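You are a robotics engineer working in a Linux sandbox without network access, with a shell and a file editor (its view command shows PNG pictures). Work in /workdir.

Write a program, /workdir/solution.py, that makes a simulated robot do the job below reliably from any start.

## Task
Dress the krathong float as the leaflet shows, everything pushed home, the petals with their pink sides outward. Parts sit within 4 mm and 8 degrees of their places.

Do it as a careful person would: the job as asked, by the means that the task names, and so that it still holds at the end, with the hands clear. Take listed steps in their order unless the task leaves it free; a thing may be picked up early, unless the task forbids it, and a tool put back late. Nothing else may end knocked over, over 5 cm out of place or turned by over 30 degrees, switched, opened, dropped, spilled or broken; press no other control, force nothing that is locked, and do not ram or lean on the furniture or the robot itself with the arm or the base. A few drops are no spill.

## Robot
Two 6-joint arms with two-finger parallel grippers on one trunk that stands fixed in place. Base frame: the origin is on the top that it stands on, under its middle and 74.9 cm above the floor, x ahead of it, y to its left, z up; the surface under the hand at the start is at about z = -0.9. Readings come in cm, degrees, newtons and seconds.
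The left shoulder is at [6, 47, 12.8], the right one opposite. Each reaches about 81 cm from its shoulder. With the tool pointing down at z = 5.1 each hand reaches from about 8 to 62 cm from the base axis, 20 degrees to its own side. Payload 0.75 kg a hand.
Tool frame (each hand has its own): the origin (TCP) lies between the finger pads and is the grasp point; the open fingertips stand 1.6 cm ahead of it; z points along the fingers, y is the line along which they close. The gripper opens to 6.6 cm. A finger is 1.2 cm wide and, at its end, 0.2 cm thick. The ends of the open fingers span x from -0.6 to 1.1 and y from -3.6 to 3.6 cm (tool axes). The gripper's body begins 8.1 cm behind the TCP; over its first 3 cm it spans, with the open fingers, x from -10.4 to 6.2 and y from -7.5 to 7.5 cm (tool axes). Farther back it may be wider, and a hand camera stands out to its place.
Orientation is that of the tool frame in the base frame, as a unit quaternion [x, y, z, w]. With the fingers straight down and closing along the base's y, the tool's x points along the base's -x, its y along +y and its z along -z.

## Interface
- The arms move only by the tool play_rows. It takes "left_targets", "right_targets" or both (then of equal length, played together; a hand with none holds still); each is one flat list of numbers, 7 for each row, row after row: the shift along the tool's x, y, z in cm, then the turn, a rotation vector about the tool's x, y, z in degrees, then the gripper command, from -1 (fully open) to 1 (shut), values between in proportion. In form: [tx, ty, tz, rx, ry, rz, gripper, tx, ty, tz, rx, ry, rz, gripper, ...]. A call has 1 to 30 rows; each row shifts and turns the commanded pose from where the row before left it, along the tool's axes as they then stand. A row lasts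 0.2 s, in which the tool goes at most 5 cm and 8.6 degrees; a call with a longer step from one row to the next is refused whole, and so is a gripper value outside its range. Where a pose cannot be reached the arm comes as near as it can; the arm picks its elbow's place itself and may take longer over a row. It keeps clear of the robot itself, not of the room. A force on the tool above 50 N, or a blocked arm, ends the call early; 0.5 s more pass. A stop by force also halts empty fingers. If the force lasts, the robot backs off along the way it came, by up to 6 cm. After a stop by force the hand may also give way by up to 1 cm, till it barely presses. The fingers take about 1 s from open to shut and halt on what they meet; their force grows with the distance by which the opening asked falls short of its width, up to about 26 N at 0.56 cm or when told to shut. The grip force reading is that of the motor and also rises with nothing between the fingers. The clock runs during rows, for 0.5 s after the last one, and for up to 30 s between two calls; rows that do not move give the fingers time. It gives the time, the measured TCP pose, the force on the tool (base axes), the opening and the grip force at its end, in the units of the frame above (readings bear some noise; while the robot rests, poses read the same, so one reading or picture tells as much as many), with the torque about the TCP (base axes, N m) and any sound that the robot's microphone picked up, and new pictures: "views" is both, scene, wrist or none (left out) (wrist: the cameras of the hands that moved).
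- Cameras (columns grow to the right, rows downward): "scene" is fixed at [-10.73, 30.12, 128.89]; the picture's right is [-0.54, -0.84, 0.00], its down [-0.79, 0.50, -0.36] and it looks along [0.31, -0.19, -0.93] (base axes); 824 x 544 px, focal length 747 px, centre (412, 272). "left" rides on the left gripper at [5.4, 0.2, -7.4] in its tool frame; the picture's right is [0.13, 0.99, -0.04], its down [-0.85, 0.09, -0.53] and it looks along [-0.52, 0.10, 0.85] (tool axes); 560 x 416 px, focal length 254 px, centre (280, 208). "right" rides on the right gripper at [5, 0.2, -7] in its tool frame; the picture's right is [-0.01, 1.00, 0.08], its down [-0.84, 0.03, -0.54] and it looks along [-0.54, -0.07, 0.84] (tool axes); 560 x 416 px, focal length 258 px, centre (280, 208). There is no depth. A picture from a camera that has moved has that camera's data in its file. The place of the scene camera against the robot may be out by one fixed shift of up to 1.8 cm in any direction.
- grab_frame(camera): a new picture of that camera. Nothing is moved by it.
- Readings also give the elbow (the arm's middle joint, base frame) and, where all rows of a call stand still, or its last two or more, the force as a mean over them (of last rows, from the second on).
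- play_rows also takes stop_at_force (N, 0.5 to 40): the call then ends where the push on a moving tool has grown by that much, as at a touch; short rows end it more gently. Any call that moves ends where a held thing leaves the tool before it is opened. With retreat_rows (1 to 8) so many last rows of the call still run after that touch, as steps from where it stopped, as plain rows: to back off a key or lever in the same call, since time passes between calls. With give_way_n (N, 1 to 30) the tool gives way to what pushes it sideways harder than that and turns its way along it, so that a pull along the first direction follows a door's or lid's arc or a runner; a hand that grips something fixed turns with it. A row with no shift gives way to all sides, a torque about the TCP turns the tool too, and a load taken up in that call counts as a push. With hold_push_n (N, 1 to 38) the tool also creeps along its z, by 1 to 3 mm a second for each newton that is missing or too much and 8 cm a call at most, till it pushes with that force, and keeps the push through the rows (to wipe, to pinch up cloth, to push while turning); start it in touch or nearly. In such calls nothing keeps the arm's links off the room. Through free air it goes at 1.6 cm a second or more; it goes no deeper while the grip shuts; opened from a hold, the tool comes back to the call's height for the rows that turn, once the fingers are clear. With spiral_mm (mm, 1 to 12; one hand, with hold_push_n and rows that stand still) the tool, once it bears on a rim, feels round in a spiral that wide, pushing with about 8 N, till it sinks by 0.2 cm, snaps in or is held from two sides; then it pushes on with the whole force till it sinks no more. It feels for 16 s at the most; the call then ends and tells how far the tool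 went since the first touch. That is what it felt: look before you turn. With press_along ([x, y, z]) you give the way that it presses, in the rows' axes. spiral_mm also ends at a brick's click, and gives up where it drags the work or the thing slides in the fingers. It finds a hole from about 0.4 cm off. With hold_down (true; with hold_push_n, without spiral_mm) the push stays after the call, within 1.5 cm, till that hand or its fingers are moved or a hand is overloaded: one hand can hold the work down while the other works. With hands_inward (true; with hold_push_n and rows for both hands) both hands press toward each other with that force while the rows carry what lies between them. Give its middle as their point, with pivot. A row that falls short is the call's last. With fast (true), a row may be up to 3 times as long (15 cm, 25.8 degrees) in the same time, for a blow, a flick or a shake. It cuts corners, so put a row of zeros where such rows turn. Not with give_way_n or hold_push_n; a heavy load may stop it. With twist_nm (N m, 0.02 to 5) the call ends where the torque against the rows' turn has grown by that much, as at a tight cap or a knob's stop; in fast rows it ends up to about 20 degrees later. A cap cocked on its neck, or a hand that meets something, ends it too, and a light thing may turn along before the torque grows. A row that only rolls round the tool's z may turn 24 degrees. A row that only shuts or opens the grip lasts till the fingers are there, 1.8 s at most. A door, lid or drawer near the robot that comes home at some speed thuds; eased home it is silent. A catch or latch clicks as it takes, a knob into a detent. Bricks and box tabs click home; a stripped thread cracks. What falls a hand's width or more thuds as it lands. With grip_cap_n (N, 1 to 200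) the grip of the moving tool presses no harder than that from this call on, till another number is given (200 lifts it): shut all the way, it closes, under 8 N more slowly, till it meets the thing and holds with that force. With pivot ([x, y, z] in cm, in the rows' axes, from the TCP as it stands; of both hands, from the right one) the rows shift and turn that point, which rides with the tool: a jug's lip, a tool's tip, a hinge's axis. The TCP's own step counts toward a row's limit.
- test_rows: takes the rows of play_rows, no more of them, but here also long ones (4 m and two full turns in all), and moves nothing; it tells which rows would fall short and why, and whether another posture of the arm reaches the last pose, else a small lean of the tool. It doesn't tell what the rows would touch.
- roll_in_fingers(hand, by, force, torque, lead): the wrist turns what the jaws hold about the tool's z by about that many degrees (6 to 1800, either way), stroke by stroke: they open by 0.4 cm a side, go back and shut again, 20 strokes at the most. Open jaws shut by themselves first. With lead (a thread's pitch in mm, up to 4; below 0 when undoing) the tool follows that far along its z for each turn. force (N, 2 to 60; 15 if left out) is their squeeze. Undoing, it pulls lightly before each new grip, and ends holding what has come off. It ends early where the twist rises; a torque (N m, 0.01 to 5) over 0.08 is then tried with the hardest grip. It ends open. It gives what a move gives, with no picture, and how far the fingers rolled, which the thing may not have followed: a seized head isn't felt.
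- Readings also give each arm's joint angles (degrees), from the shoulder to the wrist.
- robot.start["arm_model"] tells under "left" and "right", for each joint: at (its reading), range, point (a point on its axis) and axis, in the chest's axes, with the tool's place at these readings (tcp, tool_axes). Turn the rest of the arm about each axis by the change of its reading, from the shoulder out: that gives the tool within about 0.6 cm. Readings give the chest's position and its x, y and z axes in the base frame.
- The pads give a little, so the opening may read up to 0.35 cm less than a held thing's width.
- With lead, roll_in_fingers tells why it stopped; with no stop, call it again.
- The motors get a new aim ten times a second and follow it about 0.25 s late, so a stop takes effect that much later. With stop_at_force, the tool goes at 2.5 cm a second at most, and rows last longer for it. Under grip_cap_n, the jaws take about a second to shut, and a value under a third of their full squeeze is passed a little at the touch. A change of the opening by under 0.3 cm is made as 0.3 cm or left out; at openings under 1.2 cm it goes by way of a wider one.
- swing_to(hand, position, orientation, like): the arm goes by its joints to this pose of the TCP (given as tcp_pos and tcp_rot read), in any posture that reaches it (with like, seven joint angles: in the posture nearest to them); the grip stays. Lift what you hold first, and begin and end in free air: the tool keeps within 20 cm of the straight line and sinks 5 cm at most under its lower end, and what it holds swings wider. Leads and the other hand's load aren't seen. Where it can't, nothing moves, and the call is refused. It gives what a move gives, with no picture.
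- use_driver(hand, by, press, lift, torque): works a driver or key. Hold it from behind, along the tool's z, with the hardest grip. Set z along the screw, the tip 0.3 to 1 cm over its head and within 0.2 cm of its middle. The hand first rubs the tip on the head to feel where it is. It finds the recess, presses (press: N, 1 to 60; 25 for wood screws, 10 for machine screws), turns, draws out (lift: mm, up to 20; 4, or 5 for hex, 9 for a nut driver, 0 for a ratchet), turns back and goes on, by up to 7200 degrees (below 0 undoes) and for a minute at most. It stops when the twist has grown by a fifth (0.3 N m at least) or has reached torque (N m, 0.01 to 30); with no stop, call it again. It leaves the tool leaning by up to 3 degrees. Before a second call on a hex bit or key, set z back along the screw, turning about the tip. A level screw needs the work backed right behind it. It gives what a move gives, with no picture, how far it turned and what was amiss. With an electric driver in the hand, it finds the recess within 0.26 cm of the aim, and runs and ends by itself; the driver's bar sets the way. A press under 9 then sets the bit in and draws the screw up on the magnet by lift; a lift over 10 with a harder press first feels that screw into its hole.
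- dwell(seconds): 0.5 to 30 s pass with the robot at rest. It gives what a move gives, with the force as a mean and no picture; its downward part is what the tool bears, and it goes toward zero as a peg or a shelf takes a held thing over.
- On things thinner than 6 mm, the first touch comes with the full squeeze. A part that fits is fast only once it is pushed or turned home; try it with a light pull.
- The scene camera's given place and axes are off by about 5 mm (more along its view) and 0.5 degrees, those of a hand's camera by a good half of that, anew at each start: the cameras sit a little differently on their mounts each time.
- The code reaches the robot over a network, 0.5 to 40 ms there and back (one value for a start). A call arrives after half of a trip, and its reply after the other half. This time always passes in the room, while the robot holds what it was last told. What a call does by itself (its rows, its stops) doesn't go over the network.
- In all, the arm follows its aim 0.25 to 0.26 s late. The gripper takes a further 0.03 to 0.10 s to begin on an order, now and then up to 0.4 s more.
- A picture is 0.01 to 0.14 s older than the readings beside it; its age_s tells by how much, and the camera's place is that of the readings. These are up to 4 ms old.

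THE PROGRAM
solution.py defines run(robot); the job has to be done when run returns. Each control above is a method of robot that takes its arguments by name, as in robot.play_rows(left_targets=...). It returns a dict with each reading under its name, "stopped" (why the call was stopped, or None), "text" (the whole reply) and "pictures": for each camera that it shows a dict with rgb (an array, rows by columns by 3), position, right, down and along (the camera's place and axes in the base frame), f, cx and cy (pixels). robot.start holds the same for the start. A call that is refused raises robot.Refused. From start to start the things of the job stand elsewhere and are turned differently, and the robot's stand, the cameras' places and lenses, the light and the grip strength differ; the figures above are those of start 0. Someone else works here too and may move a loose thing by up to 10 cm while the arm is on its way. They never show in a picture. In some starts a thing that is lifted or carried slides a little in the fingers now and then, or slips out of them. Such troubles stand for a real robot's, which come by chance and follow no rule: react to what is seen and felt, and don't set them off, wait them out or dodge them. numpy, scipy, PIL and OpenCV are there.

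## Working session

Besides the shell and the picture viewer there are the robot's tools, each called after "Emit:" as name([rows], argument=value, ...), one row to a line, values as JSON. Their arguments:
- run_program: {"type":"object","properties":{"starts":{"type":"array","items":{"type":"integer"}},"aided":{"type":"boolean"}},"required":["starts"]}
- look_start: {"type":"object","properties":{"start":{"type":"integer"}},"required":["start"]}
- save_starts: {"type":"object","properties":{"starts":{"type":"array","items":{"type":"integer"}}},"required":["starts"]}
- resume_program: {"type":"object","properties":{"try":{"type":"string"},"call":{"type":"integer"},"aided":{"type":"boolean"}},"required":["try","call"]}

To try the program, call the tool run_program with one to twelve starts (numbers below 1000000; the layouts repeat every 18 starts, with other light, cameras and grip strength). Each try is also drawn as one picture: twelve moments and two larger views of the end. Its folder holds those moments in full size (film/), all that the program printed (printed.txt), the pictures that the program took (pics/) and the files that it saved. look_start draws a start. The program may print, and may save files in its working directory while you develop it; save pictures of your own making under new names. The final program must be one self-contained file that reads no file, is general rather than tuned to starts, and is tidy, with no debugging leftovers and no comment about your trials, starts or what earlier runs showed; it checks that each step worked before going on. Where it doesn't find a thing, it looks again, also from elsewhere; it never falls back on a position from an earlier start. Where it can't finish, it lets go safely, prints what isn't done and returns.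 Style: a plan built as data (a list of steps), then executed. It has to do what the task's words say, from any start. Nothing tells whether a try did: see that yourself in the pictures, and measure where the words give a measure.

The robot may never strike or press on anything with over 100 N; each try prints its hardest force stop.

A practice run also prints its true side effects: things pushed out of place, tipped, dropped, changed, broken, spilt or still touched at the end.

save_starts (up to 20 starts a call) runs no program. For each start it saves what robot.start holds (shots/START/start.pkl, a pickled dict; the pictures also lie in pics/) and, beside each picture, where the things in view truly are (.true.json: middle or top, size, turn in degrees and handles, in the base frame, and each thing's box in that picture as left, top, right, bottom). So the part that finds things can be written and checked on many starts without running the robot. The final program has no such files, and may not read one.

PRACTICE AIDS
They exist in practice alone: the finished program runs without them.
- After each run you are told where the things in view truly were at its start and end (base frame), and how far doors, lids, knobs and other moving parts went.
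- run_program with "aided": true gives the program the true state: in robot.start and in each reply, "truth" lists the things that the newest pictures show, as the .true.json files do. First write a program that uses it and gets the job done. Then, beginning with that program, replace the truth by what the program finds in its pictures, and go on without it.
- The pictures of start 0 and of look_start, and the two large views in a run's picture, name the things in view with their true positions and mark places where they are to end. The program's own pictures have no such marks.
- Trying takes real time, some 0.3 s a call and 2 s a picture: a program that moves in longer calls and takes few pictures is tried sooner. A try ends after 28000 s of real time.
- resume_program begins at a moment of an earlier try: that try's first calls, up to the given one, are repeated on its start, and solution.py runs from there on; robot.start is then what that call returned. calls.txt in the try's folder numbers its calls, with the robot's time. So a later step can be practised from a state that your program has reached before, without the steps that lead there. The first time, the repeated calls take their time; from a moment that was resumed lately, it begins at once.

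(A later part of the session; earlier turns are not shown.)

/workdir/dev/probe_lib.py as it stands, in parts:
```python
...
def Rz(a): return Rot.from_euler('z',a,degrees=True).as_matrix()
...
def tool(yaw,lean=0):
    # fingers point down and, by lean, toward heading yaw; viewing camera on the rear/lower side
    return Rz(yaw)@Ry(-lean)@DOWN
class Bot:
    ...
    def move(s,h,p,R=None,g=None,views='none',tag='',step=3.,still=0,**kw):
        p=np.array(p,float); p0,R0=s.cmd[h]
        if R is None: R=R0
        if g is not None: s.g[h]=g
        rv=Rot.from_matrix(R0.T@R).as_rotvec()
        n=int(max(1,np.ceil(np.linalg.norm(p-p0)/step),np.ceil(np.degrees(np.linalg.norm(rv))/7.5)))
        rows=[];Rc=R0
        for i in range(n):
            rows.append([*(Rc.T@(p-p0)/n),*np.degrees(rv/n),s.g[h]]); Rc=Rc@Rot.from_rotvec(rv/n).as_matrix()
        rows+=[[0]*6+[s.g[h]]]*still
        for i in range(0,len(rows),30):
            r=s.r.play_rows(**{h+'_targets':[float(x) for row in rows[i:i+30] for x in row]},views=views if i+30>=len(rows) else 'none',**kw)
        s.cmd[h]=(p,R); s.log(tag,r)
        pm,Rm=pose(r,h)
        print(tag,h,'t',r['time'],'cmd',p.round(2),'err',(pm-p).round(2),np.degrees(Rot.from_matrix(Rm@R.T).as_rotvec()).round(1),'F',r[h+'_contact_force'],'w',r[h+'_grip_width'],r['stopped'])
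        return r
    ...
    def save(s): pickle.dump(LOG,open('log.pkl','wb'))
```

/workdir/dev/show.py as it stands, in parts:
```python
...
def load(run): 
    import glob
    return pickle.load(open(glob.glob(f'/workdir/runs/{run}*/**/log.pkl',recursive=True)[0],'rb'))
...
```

View /workdir/v/a.jpg

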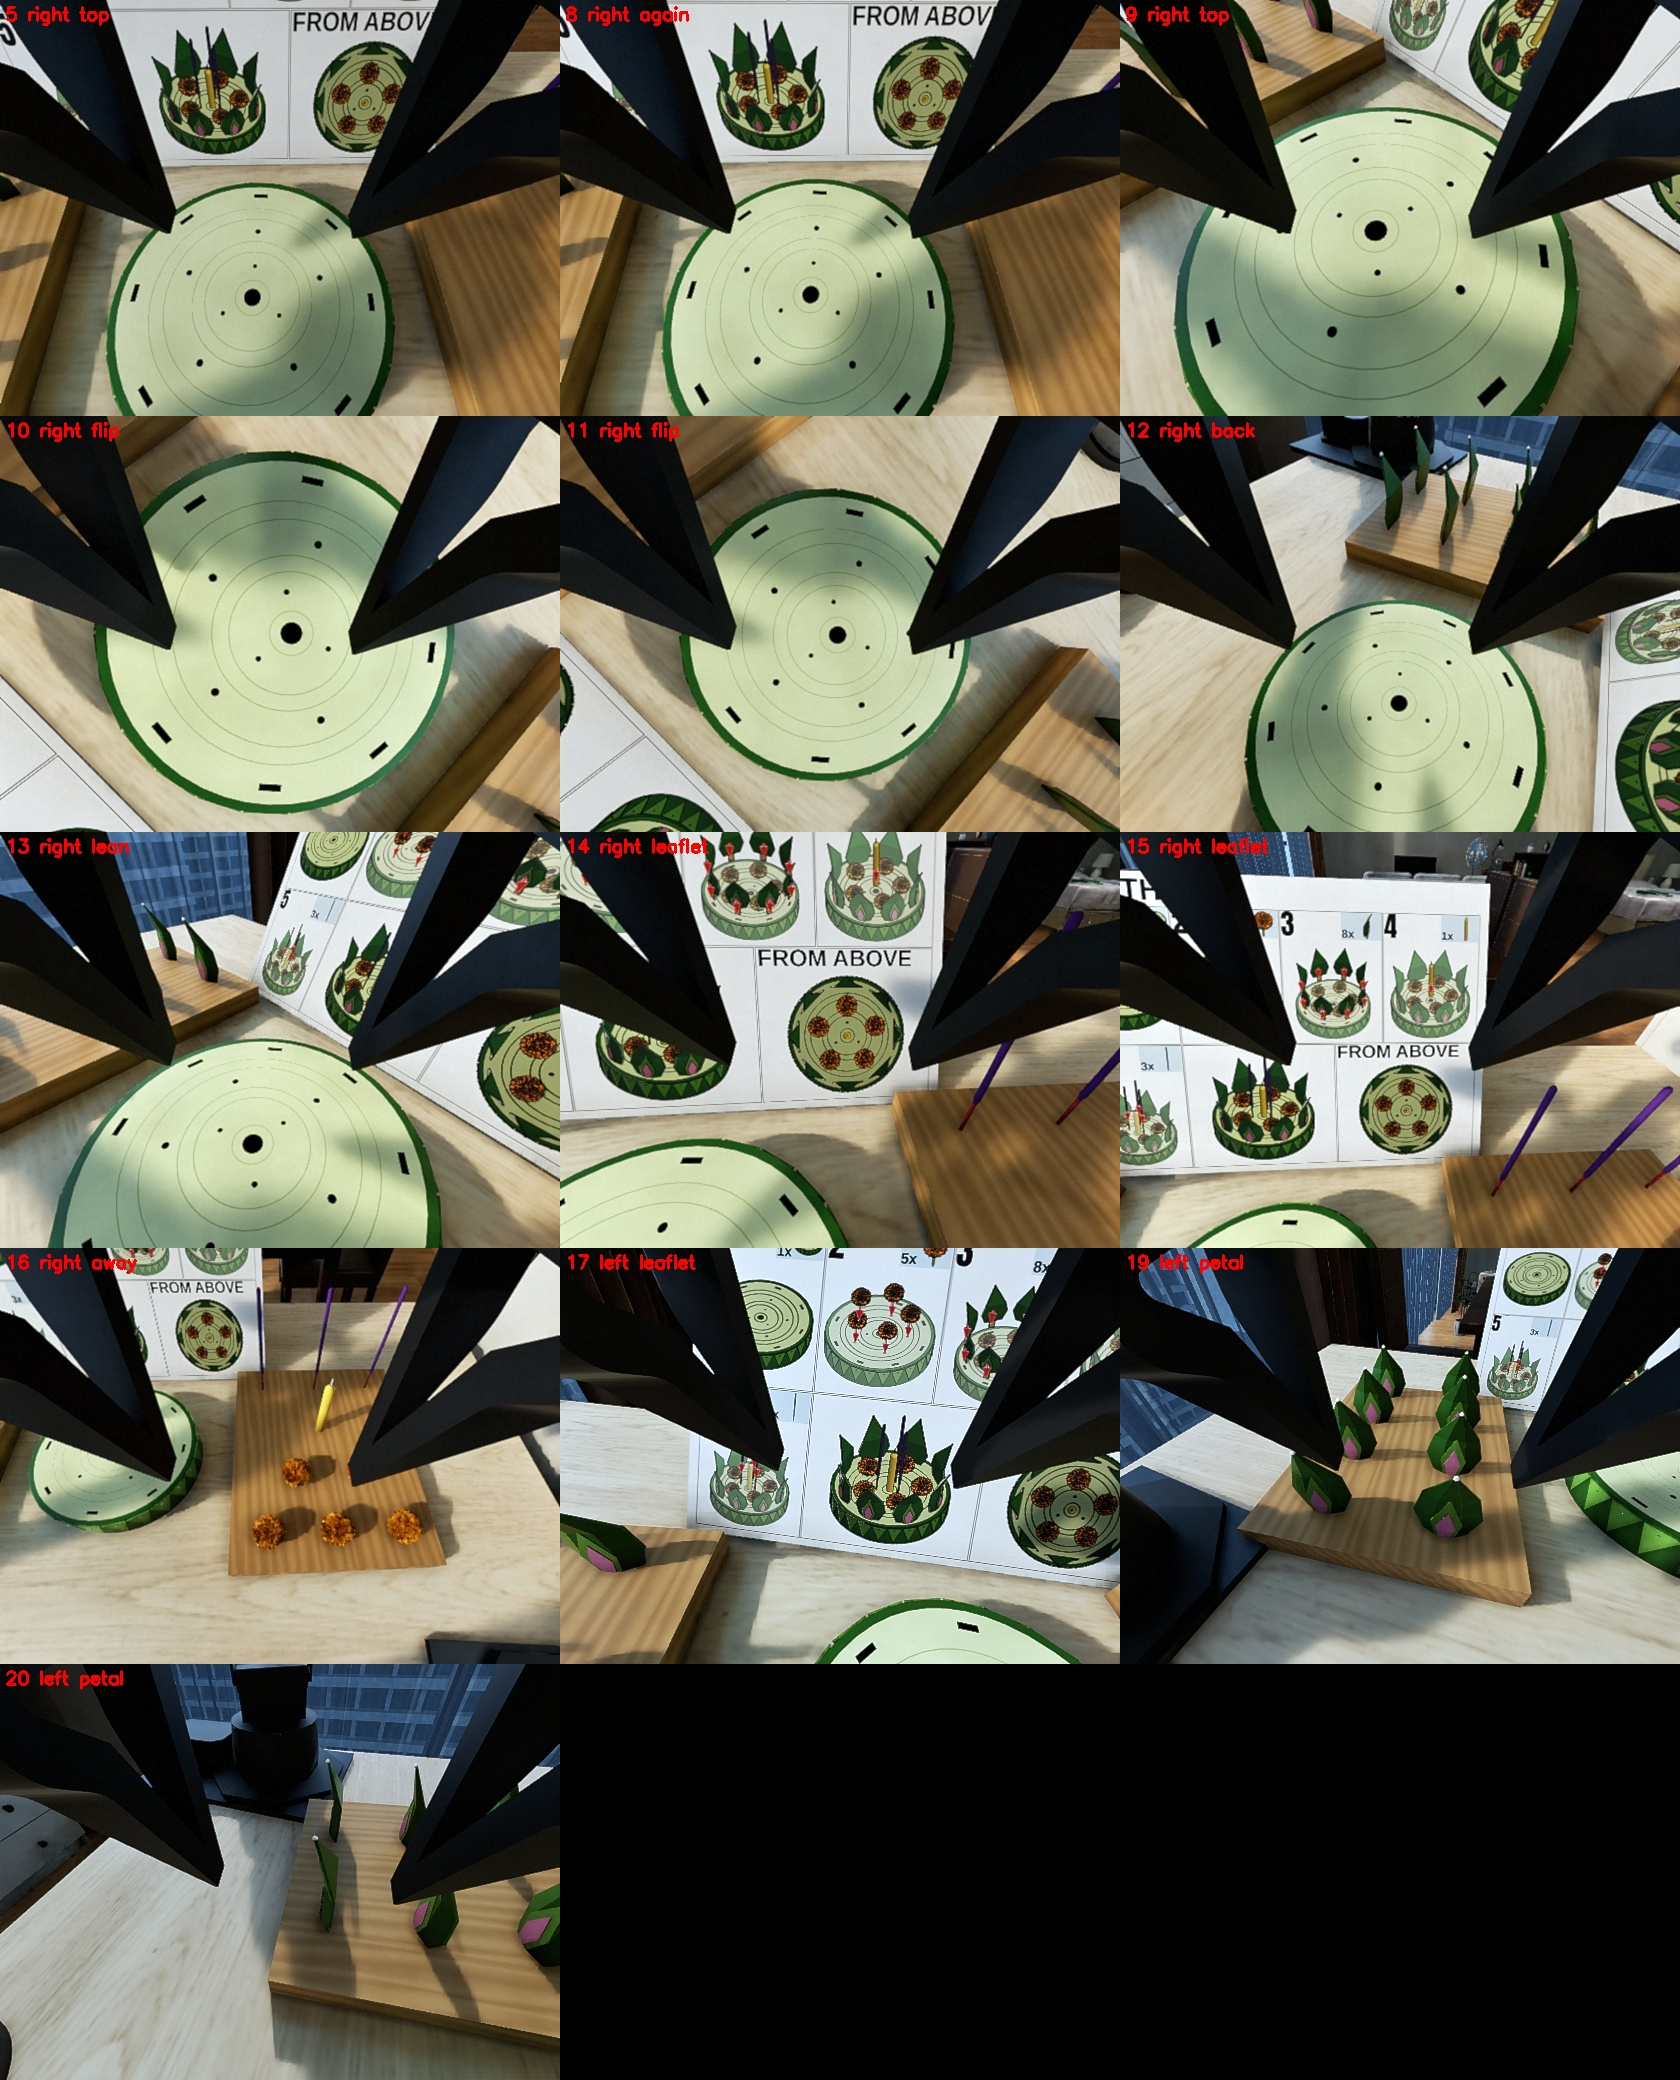

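```bash
cd /workdir; sed -n 4,60p runs/004_start0/printed.txt | cut -c1-160 | grep -v '^left' | head -48; cat > dev/kin.py <<'E'
import numpy as np
from scipy.spatial.transform import Rotation as Rot
def rot(v):
    v=np.asarray(v,float); a=np.linalg.norm(v)
    if a<1e-12: return np.eye(3)
    x,y,z=v/a; K=np.array([[0,-z,y],[z,0,-x],[-y,x,0]])
    return np.eye(3)+np.sin(a)*K+(1-np.cos(a))*K@K
IDX=[0,1,3,4,5,6]
class Kin:
    def __init__(s,start,h):
        m=start['arm_model'][h]; c=np.array(start['chest position'])
        s.at=np.radians(np.array(m['at'])[IDX]); s.rng=np.radians(np.array(m['range'])[IDX])
        s.pt=np.array(m['point'])[IDX]+c; s.ax=np.array(m['axis'])[IDX]; s.ax/=np.linalg.norm(s.ax,axis=1)[:,None]
        s.p=np.array(m['tcp'])+c; s.R=Rot.from_matrix(np.array(m['tool_axes']).T).as_matrix()
    def fk(s,q,jac=False):
        R=np.eye(3);t=np.zeros(3);A=[];P=[]
        for i in range(6):
            A.append(R@s.ax[i]);P.append(R@s.pt[i]+t)
            Ri=rot(s.ax[i]*(q[i]-s.at[i])); t=t+R@(s.pt[i]-Ri@s.pt[i]); R=R@Ri
        p=R@s.p+t; R=R@s.R
        if not jac: return p,R
        A=np.array(A);P=np.array(P)
        return p,R,np.vstack([np.cross(A,p-P).T,A.T]),P,A
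    def ik(s,p,R,q):
        q=q.copy()
        for i in range(50):
            p0,R0,J,_,_=s.fk(q,True); e=np.r_[p-p0,20*Rot.from_matrix(R@R0.T).as_rotvec()]; J[3:]*=20
            if np.abs(e).max()<1e-4: break
            d=np.linalg.solve(J.T@J+1e-2*np.eye(6),J.T@e); q+=d*min(1,.3/np.abs(d).max())
        return q
E
cat > dev/a1.py <<'E'
import sys; sys.path.insert(0,'/workdir/dev')
from kin import *; from show import load
np.set_printoptions(suppress=True,linewidth=200,precision=2)
L=load('004'); h='right'; K=Kin(L[0],h)
for e in L:
    if 'time' not in e: continue
    q=np.radians(np.array(e[h+'_joint angles'])[IDX]); p=np.array(e[h+'_tcp_pos']); R=Rot.from_quat(e[h+'_tcp_rot']).as_matrix()
    pf,Rf,J,_,_=K.fk(q,True); qc=K.ik(*e['cmd'][h],q)
    tau=J.T@np.r_[np.array(e[h+'_contact_force'])/100,e[h+'_wrist_torque']]
    print(e['tag'].ljust(8),np.degrees(q),'fk',pf-p,np.degrees(Rot.from_matrix(Rf@R.T).magnitude()).round(2),'q-qc',np.degrees(q-qc),'tau',tau)
E
python3 dev/a1.py
```

```text
time: 2.2
right_tcp_pos: [34.07, -9.96, 23.04]
right_tcp_rot: [0.0, 1.0, -0.006, -0.003]
right_contact_force: [4.5, 6.1, 4.6]
right_mean force: [4.33, 5.61, 4.25]
right_wrist_torque: [-0.22, 0.07, 0.01]
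right_grip_width: 6.59
right_grasp_force: 0.1
right_joint angles: [52.9, 22.9, 0.0, 57.8, -0.1, 100.1, 52.8]
right_elbow: [16.3, -33.29, 38.09]
right joints allow a turn about the tool's z of: [120.0, -220.0]
chest position: [-0.02, -0.01, 12.8]
chest axes: [[1.0, 0.0, 0.0], [0.0, 1.0, 0.0], [0.0, 0.0, 1.0]]
away left t 3.5 cmd [25. 25. 25.] err [ 0.21 -0.22 -0.21] [-0.   0.1  0. ] F [4.1, -6.1, 3.8] w 6.59 None
top right t 5.0 cmd [37.  0. 14.] err [ 0.2  -0.05  0.59] [ 0.1 -0.2 -0.2] F [-7.7, -13.2, -2.9] w 6.59 None
time: 5.0
right_tcp_pos: [37.2, -0.05, 14.59]
right_tcp_rot: [0.002, 1.0, 0.001, 0.002]
right_contact_force: [-7.7, -13.2, -2.9]
right_wrist_torque: [0.07, -0.08, 0.01]
right_grip_width: 6.59
right_grasp_force: 0.2
right_joint angles: [56.4, 52.9, 0.0, 20.7, -0.1, 106.2, 56.5]
right_elbow: [21.2, -24.11, 26.08]
right joints allow a turn about the tool's z of: [110.0, -230.0]
chest position: [-0.02, -0.01, 12.8]
chest axes: [[1.0, 0.0, 0.0], [0.0, 1.0, 0.0], [0.0, 0.0, 1.0]]
dict_keys(['stopped', 'text', 'time', 'left_tcp_pos', 'left_tcp_rot', 'left_contact_force', 'left_wrist_torque', 'left_grip_width', 'left_grasp_force', 'left_jo
zero right t 5.7 cmd [37.  0. 14.] err [0.25 0.12 0.9 ] [ 0.6 -0.6 -0.2] F [0.6, 0.1, 3.1] w 6.59 None
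zero right t 6.4 cmd [37.  0. 14.] err [0.25 0.12 0.9 ] [ 0.6 -0.6 -0.2] F [2.5, 0.5, 2.2] w 6.59 None
dict_keys(['stopped', 'text', 'taken', 'truth', 'pictures']) taken
top right t 8.8 cmd [36.  0. 10.] err [ 0.17 -0.11 -1.7 ] [-1.6  0.8 -0.3] F [11.8, 17.7, 1.7] w 6.59 None
flip right t 14.1 cmd [36.  0. 10.] err [-0.02  0.1  -1.26] [-0.6  1.1 -1.4] F [5.7, 10.0, -1.2] w 6.59 None
flip right t 15.0 cmd [36.  0. 14.] err [-0.17 -0.09 -1.75] [-0.7  1.7 -2.2] F [-1.3, 0.1, -5.6] w 6.59 None
back right t 18.9 cmd [36.  0. 14.] err [-0.05  0.04  0.41] [ 0.1 -0.6  0.3] F [-6.5, -10.5, -3.0] w 6.59 None
lean right t 21.4 cmd [36.  0. 14.] err [ 0.21 -0.02 -1.49] [-1.2  0.9  0.2] F [8.3, 11.9, 0.6] w 6.59 None
leaflet right t 23.6 cmd [44. -6. 14.] err [-0.29  0.05  0.35] [ 0.6 -0.2  0.6] F [-7.3, -10.0, -3.2] w 6.59 None
leaflet right t 24.9 cmd [44. -6. 24.] err [-0.14 -0.1   0.23] [ 0.5 -0.7 -0. ] F [-8.5, -13.5, -6.8] w 6.59 None
away right t 27.0 cmd [ 25. -20.  25.] err [ 0.46  0.31 -0.44] [-0.1 -0.5 -0.3] F [5.5, 6.3, 2.5] w 6.59 None
leaflet left t 29.7 cmd [44.  8. 16.] err [-0.12  0.27  0.21] [0.  0.2 0. ] F [-6.6, 9.8, -2.8] w 6.59 None
start    [ 52.9  22.9  57.8  -0.1 100.1  52.8] fk [-0.    0.03 -0.04] 0.04 q-qc [ 0.02  0.05  0.    0.01 -0.04 -0.01] tau [ 0.09  0.39  0.41  0.02  0.18 -0.05]
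zero     [ 52.9  22.9  57.8  -0.1 100.1  52.8] fk [-0.01  0.01 -0.04] 0.04 q-qc [ 0.02  0.05  0.    0.01 -0.04 -0.01] tau [ 0.05 -1.08 -2.14 -0.03 -1.18  0.02]
zero     [ 52.9  22.9  57.8  -0.1 100.1  52.8] fk [-0.01  0.01 -0.04] 0.04 q-qc [ 0.02  0.05  0.    0.01 -0.04 -0.01] tau [ 0.33 -0.91 -2.03  0.06 -1.19 -0.03]
zero     [ 52.9  22.9  57.8  -0.1 100.1  52.8] fk [-0.01  0.01 -0.04] 0.04 q-qc [ 0.02  0.05  0.    0.01 -0.04 -0.01] tau [ 0.05 -1.15 -2.28 -0.06 -1.28 -0.01]
away     [ 52.9  22.9  57.8  -0.1 100.1  52.8] fk [-0.02 -0.   -0.04] 0.04 q-qc [ 0.02  0.05  0.    0.01 -0.04 -0.01] tau [ 0.08 -0.31 -1.17 -0.08 -0.8   0.01]
top      [ 56.4  52.9  20.7  -0.1 106.2  56.5] fk [ 0.01 -0.02  0.06] 0.05 q-qc [-0.17  1.37 -3.94 -0.13  2.35 -0.03] tau [-0.5   1.25  2.49 -0.2   2.95 -0.01]
zero     [ 56.5  53.1  19.9  -0.1 106.2  56.6] fk [-0.03 -0.   -0.05] 0.07 q-qc [-0.07  1.57 -4.74 -0.13  2.35  0.07] tau [-0.21 -1.87 -1.08 -0.07 -0.22 -0.04]
zero     [ 56.5  53.1  19.9  -0.1 106.2  56.6] fk [-0.03 -0.   -0.05] 0.07 q-qc [-0.07  1.57 -4.74 -0.13  2.35  0.07] tau [-0.99 -1.33 -0.96 -0.36 -0.48 -0.03]
top      [57.3 48.4 41.6 -0.1 91.8  2.6] fk [-0.03  0.01  0.  ] 0.08 q-qc [-0.14  2.14 -0.73 -0.09  0.35  0.21] tau [-0.26 -1.73 -4.57 -0.07 -4.06  0.06]
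flip     [  58.3   23.6   91.1   -4.3   31.5 -172.1] fk [ 0.01 -0.    0.06] 0.08 q-qc [ 0.23  1.47 -0.33 -0.92  0.02  2.55] tau [ 0.12  0.45 -2.65  0.12 -1.53  0.17]
flip     [  58.3   20.8   88.2   -3.5   37.5 -172.2] fk [0.01 0.01 0.08] 0.18 q-qc [ 0.23  1.32  0.74 -0.64 -0.59  3.08] tau [0.38 2.9  2.15 0.37 0.5  0.28]
back     [ 57.7  47.7  31.1  -0.5 100.8 -62.7] fk [-0.02  0.    0.03] 0.06 q-qc [ 0.25 -0.35 -0.2  -0.45  0.13 -0.1 ] tau [-0.09  1.34  2.51 -0.11  2.34  0.  ]
lean     [57.5 29.3 69.6 -0.8 62.7  2.6] fk [-0.02 -0.04 -0.05] 0.07 q-qc [-0.28  1.63 -0.07  0.27 -0.04 -0.46] tau [-0.28 -0.14 -3.39 -0.05 -2.54 -0.  ]
leaflet  [ 54.4  30.5  65.7 -21.2  69.3  59. ] fk [-0.03 -0.01 -0.04] 0.1 q-qc [ 0.21 -0.95  1.07  0.16 -0.73 -0.05] tau [-0.69  1.39  3.56  0.42  2.31  0.02]
leaflet  [ 54.3  32.3  43.7 -20.2  88.3  52.1] fk [-0.02 -0.04 -0.03] 0.2 q-qc [ 0.11 -1.25  1.91 -0.19 -1.16  0.46] tau [-1.6   1.75  3.85 -0.05  3.23  0.01]
away     [54.8 -4.7 92.1 -0.4 92.4 55. ] fk [-0.04 -0.01  0.02] 0.1 q-qc [-0.03  0.73 -0.   -0.43 -0.96  0.21] tau [-0.27 -0.07 -2.51 -0.25 -1.87 -0.01]
leaflet  [54.8 -4.8 92.3 -0.3 92.4 55. ] fk [ 0.    0.01 -0.03] 0.12 q-qc [-0.03  0.63  0.2  -0.33 -0.96  0.21] tau [-0.21 -0.02 -2.56 -0.2  -1.95 -0.04]
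         [54.8 -4.8 92.3 -0.3 92.4 55. ] fk [ 0.    0.01 -0.03] 0.12 q-qc [-0.03  0.63  0.2  -0.33 -0.96  0.21] tau [-0.09 -0.17 -2.58 -0.15 -1.85 -0.04]
petal    [54.8 -4.8 92.3 -0.3 92.4 55. ] fk [ 0.01  0.01 -0.03] 0.12 q-qc [-0.03  0.63  0.2  -0.33 -0.96  0.21] tau [-0.3  -0.12 -2.8  -0.28 -2.05 -0.07]
petal    [54.8 -4.8 92.3 -0.3 92.4 55. ] fk [ 0.01  0.01 -0.03] 0.12 q-qc [-0.03  0.63  0.2  -0.33 -0.96  0.21] tau [-0.34 -0.13 -2.94 -0.28 -2.13 -0.01]
```

```bash
cd /workdir; cat > dev/a2.py <<'E'
import sys; sys.path.insert(0,'/workdir/dev')
from kin import *; from show import *
from scipy.optimize import least_squares
np.set_printoptions(suppress=True,linewidth=200,precision=3)
L=load('004')
def blobs(rgb):
    g=rgb[:,:,1].astype(np.float32)
    bg=cv2.morphologyEx(cv2.GaussianBlur(g,(0,0),1),cv2.MORPH_CLOSE,cv2.getStructuringElement(cv2.MORPH_ELLIPSE,(35,35)))
    m=(g<0.55*bg).astype(np.uint8)
    n,lab,st,ce=cv2.connectedComponentsWithStats(m); out=[]
    for i in range(1,n):
        x,y,w,h,a=st[i]
        if a<3 or a>900 or x<5 or y<5 or x+w>555 or y+h>411: continue
        sl=np.s_[y-4:y+h+4,x-4:x+w+4]; mm=(lab[sl]==i).astype(np.uint8)
        d2=cv2.dilate(mm,np.ones((5,5)))>0; ring=(cv2.dilate(mm,np.ones((9,9)))>0)&~d2
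        c=np.median(rgb[sl][ring],axis=0)
        if not(c[1]>c[0] and c[1]>c[2]*1.05 and c[0]>.6*c[1]) or g[sl][ring].std()>.12*c[1]: continue
        wt=np.clip((0.85-g[sl]/c[1])/.7,0,1)*d2; yy,xx=np.mgrid[sl]
        out.append([(wt*xx).sum()/wt.sum(),(wt*yy).sum()/wt.sum(),wt.sum()])
    return np.array(out)
def pol(r,a): a=np.radians(a); return np.c_[r*np.cos(a),r*np.sin(a),0*a]
def model(r): return np.vstack([[0,0,0],pol(r[0],np.arange(8)*45.),pol(r[1],np.arange(5)*72.),pol(r[2],np.arange(3)*120.)])
C=np.array([35.9,.9,3.1]); Rf=rot([0,0,np.radians(2)])
obs=[]
for k in [0,5,8,9,10,11,12,13]:
    p=L[k]['pictures']['right']; B=blobs(p['rgb']); R=Rot.from_matrix(np.c_[p['right'],p['down'],p['along']]).as_matrix(); o=p['position']
    d=np.c_[(B[:,:2]-[279.5,207.5])/p['f'],np.ones(len(B))]@R.T
    W=o+d*((3.1-o[2])/d[:,2])[:,None]; W=(W-C)@Rf
    j=np.argmin(np.linalg.norm(W,axis=1)-B[:,2]/100); W-=W[j]
    M=model([8.4,5.2,2.3]); D=np.linalg.norm(W[:,None]-M,axis=2); ok=D.min(1)<1.1
    obs.append((k,p,R,o,B[ok],D.argmin(1)[ok]))
def res(x):
    M=model([8.4,x[0],x[1]])@Rf.T+C; out=[]
    for i,(k,p,R,o,B,j) in enumerate(obs):
        d=x[6+6*i:12+6*i]; X=(M[j]-o-d[:3])@(rot(d[3:])@R); u=X[:,:2]/X[:,2:]; u=u*(1+x[2]*(u**2).sum(1))[:,None]
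        out.append((u*(p['f']+x[3])+[280+x[4],208+x[5]]-B[:,:2]).ravel())
    return np.concatenate(out)
r=least_squares(res,np.r_[5.2,2.3,np.zeros(4+6*len(obs))],loss='soft_l1',f_scale=.3)
print(r.x[:6],np.median(abs(r.fun)),np.sort(abs(r.fun))[-8:],len(r.fun))
for i,ob in enumerate(obs):
    d=r.x[6+6*i:12+6*i]; k,p,R,o,B,j=ob; print(ob[0],len(ob[4]),d[:3],np.degrees(d[3:]), 'tcp',d[:3]+(rot(d[3:])-np.eye(3))@R@[0,0,8.6])
    X=(model([8.4,*r.x[:2]])[j]@Rf.T+C-o-d[:3]); z=(X@(rot(d[3:])@R))[:,2]
    A=B[:,2]/p['f']**2*z**3/abs(X[:,2])
    if k in(9,10): print('  area',dict(zip(j.tolist(),A.round(3).tolist())))
E
python3 dev/a2.py
```

```text
[ 5.084  2.251  0.007  1.848 -0.34  -0.927] 0.044783891275312016 [0.133 0.147 0.155 0.156 0.169 0.184 0.188 0.19 ] 194
0 0 [3.032 2.045 2.751] [-71.614 259.976   3.123] tcp [ 5.858  2.685 14.254]
5 15 [ 0.643 -1.289  0.931] [4.151 4.882 4.767] tcp [ 0.028 -0.388  0.544]
8 14 [ 0.538 -1.354  0.382] [3.188 5.412 4.775] tcp [-0.146 -0.577 -0.043]
9 13 [ 0.772 -1.085  0.115] [3.148 5.742 3.03 ] tcp [-0.155 -0.54   0.045]
  area {7: 0.454, 5: 0.441, 12: 0.145, 13: 0.137, 16: 0.065, 8: 0.425, 0: 1.09, 15: 0.054, 14: 0.055, 9: 0.116, 10: 0.115, 3: 0.332, 2: 0.332}
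10 14 [ 1.326 -1.208 -0.181] [ 1.165  2.784 -0.466] tcp [ 0.915 -1.028 -0.135]
  area {2: 0.403, 3: 0.388, 1: 0.411, 10: 0.127, 9: 0.126, 4: 0.393, 14: 0.057, 15: 0.058, 0: 1.088, 16: 0.062, 13: 0.129, 12: 0.132, 7: 0.425, 6: 0.418}
11 13 [ 1.187 -1.102 -0.224] [1.343 2.924 0.176] tcp [ 0.75  -0.904 -0.169]
12 15 [ 0.841 -0.769 -0.558] [2.825 5.093 4.27 ] tcp [-0.114 -0.589 -0.141]
13 13 [ 0.591 -0.936 -0.061] [1.973 4.277 1.925] tcp [ 0.009 -0.613 -0.181]/workdir/dev/a2.py:19: RuntimeWarning: invalid value encountered in scalar divide
  out.append([(wt*xx).sum()/wt.sum(),(wt*yy).sum()/wt.sum(),wt.sum()])
```

```bash
cd /workdir; cat > dev/e2.py <<'E'
def run(robot):
    b=Bot(robot)
    b.move('left',[25,25,25],tag='away')
    h='right'; K=Kin(robot.start,h)
    r=b.move(h,[35,-1,14],tool(55,0),views='wrist',tag='top')
    q0=K.ik(*b.cmd[h],np.radians(np.array(r[h+'_joint angles'])[IDX]))
    for j,st in enumerate([.25,.4,.5,.6,.6,.8]):
        for n,k in enumerate([1,2,3,4,5,6,5,4,3,2,1,0,-1,-2,-3,-4,-5,-6,-5,-4,-3,-2,-1,0]):
            q=q0.copy(); q[j]+=np.radians(st*k)
            b.move(h,*K.fk(q),views='wrist' if n%3==2 else 'none',tag=f'j{j}')
    rng=np.random.default_rng(0)
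    for h,hd in (('right',55),('left',-55)):
        for i in range(22):
            lean=rng.uniform(0,40); yaw=hd+rng.uniform(-40,40); roll=rng.uniform(-110,110)
            R=tool(yaw,lean)@Rz(roll)
            v=R@[-.5,0,.86]; o=np.array([36,1,3])-v*rng.uniform(19,25)
            p=o-R@[5.2,0,-7.2]; p[2]=max(p[2],11)
            b.move(h,p,R,views='wrist',tag='rand',still=2)
        b.move(h,[25,-25*np.sign(hd),25],tool(0),tag='away')
    b.save()
E
cat dev/probe_lib.py dev/kin.py dev/e2.py | sed 's/^        print(tag,h/        0 and print(tag,h/' > solution.py
```

```text
(no output)
```

Emit:
run_program(starts=[0,14], aided=true)

```text
start 0: the program ran to its end; ended at 236 s after 192 calls; force stops 0; side effects: none; picture: runs/005_start0/film.png
truly, at the start (base frame, cm): banana trunk float middle [35.9, 0.9, 1.1], turned -88.0 degrees; marigold middle [26.1, -19.3, 2.4], turned -30.0 degrees; marigold middle [26.8, -26.7, 2.4], turned -40.0 degrees; marigold middle [27.4, -34.2, 2.4], turned 15.0 degrees; marigold middle [33.4, -22.2, 2.4], turned -160.0 degrees; marigold middle [34.1, -30.1, 2.4], turned -44.0 degrees; folded leaf petal middle [18.6, 32.6, 4.8], turned -80.0 degrees; folded leaf petal middle [20.6, 21.8, 4.8], turned -80.0 degrees; folded leaf petal middle [26.1, 33.9, 4.8], turned -80.0 degrees; folded leaf petal middle [28.0, 23.1, 4.8], turned -80.0 degrees; folded leaf petal middle [33.5, 35.3, 4.8], turned -80.0 degrees; folded leaf petal middle [35.5, 24.5, 4.8], turned -80.0 degrees; folded leaf petal middle [41.0, 36.6, 4.8], turned -80.0 degrees; folded leaf petal middle [42.9, 25.8, 4.8], turned -80.0 degrees; yellow candle middle [41.2, -25.5, 4.9], turned -156.0 degrees; incense stick middle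 [48.0, -17.0, 8.1], turned -85.0 degrees
truly, at the end (base frame, cm): banana trunk float middle [35.9, 0.9, 1.1], turned -88.0 degrees; marigold middle [26.1, -19.3, 2.4], turned -30.0 degrees; marigold middle [26.8, -26.7, 2.4], turned -40.0 degrees; marigold middle [27.4, -34.2, 2.4], turned 15.0 degrees; marigold middle [33.4, -22.2, 2.4], turned -160.0 degrees; marigold middle [34.1, -30.1, 2.4], turned -44.0 degrees; folded leaf petal middle [20.6, 21.8, 4.8], turned -80.0 degrees; folded leaf petal middle [26.1, 33.9, 4.8], turned -80.0 degrees; folded leaf petal middle [28.0, 23.1, 4.8], turned -80.0 degrees; folded leaf petal middle [33.5, 35.3, 4.8], turned -80.0 degrees; folded leaf petal middle [35.5, 24.5, 4.8], turned -80.0 degrees; folded leaf petal middle [41.0, 36.6, 4.8], turned -80.0 degrees; folded leaf petal middle [42.9, 25.8, 4.8], turned -80.0 degrees; yellow candle middle [41.2, -25.5, 4.9], turned -156.0 degrees; incense stick middle [48.0, -17.0, 8.1], turned -85.0 degrees; incense stick middle [48.5, -24.7, 8.1], turned -85.0 degrees

start 14: the program ran to its end; ended at 237 s after 192 calls; force stops 0; side effects: none; picture: runs/005_start14/film.png
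truly, at the start (base frame, cm): banana trunk float middle [34.7, 1.8, 1.7], turned -84.0 degrees; marigold middle [24.3, -19.4, 2.9], turned -131.0 degrees; marigold middle [24.9, -26.6, 2.9], turned 107.0 degrees; marigold middle [25.4, -33.7, 2.9], turned 40.0 degrees; marigold middle [31.3, -22.3, 2.9], turned -114.0 degrees; marigold middle [31.8, -29.9, 2.9], turned -110.0 degrees; folded leaf petal middle [17.1, 34.2, 5.2], turned -84.0 degrees; folded leaf petal middle [18.3, 23.7, 5.2], turned -84.0 degrees; folded leaf petal middle [24.3, 35.0, 5.2], turned -84.0 degrees; folded leaf petal middle [25.5, 24.5, 5.2], turned -84.0 degrees; folded leaf petal middle [31.6, 35.8, 5.2], turned -84.0 degrees; folded leaf petal middle [32.7, 25.4, 5.2], turned -84.0 degrees; folded leaf petal middle [38.8, 36.6, 5.2], turned -83.0 degrees; folded leaf petal middle [39.9, 26.2, 5.2], turned -84.0 degrees; yellow candle middle [38.7, -25.5, 5.4], turned 5.0 degrees; incense stick middle [45.0, -17.4, 8.4], turned -86.0 degrees
truly, at the end (base frame, cm): banana trunk float middle [34.7, 1.8, 1.7], turned -84.0 degrees; marigold middle [24.3, -19.4, 2.9], turned -131.0 degrees; marigold middle [24.9, -26.6, 2.9], turned 107.0 degrees; marigold middle [25.4, -33.7, 2.9], turned 40.0 degrees; marigold middle [31.3, -22.3, 2.9], turned -114.0 degrees; marigold middle [31.8, -29.9, 2.9], turned -110.0 degrees; folded leaf petal middle [17.1, 34.2, 5.2], turned -84.0 degrees; folded leaf petal middle [18.3, 23.7, 5.2], turned -84.0 degrees; folded leaf petal middle [24.3, 35.0, 5.2], turned -84.0 degrees; folded leaf petal middle [25.5, 24.5, 5.2], turned -84.0 degrees; folded leaf petal middle [31.6, 35.8, 5.2], turned -84.0 degrees; folded leaf petal middle [32.7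, 25.4, 5.2], turned -84.0 degrees; folded leaf petal middle [38.8, 36.6, 5.2], turned -83.0 degrees; folded leaf petal middle [39.9, 26.2, 5.2], turned -84.0 degrees; yellow candle middle [38.7, -25.5, 5.4], turned 5.0 degrees; incense stick middle [45.0, -17.4, 8.4], turned -86.0 degrees
```

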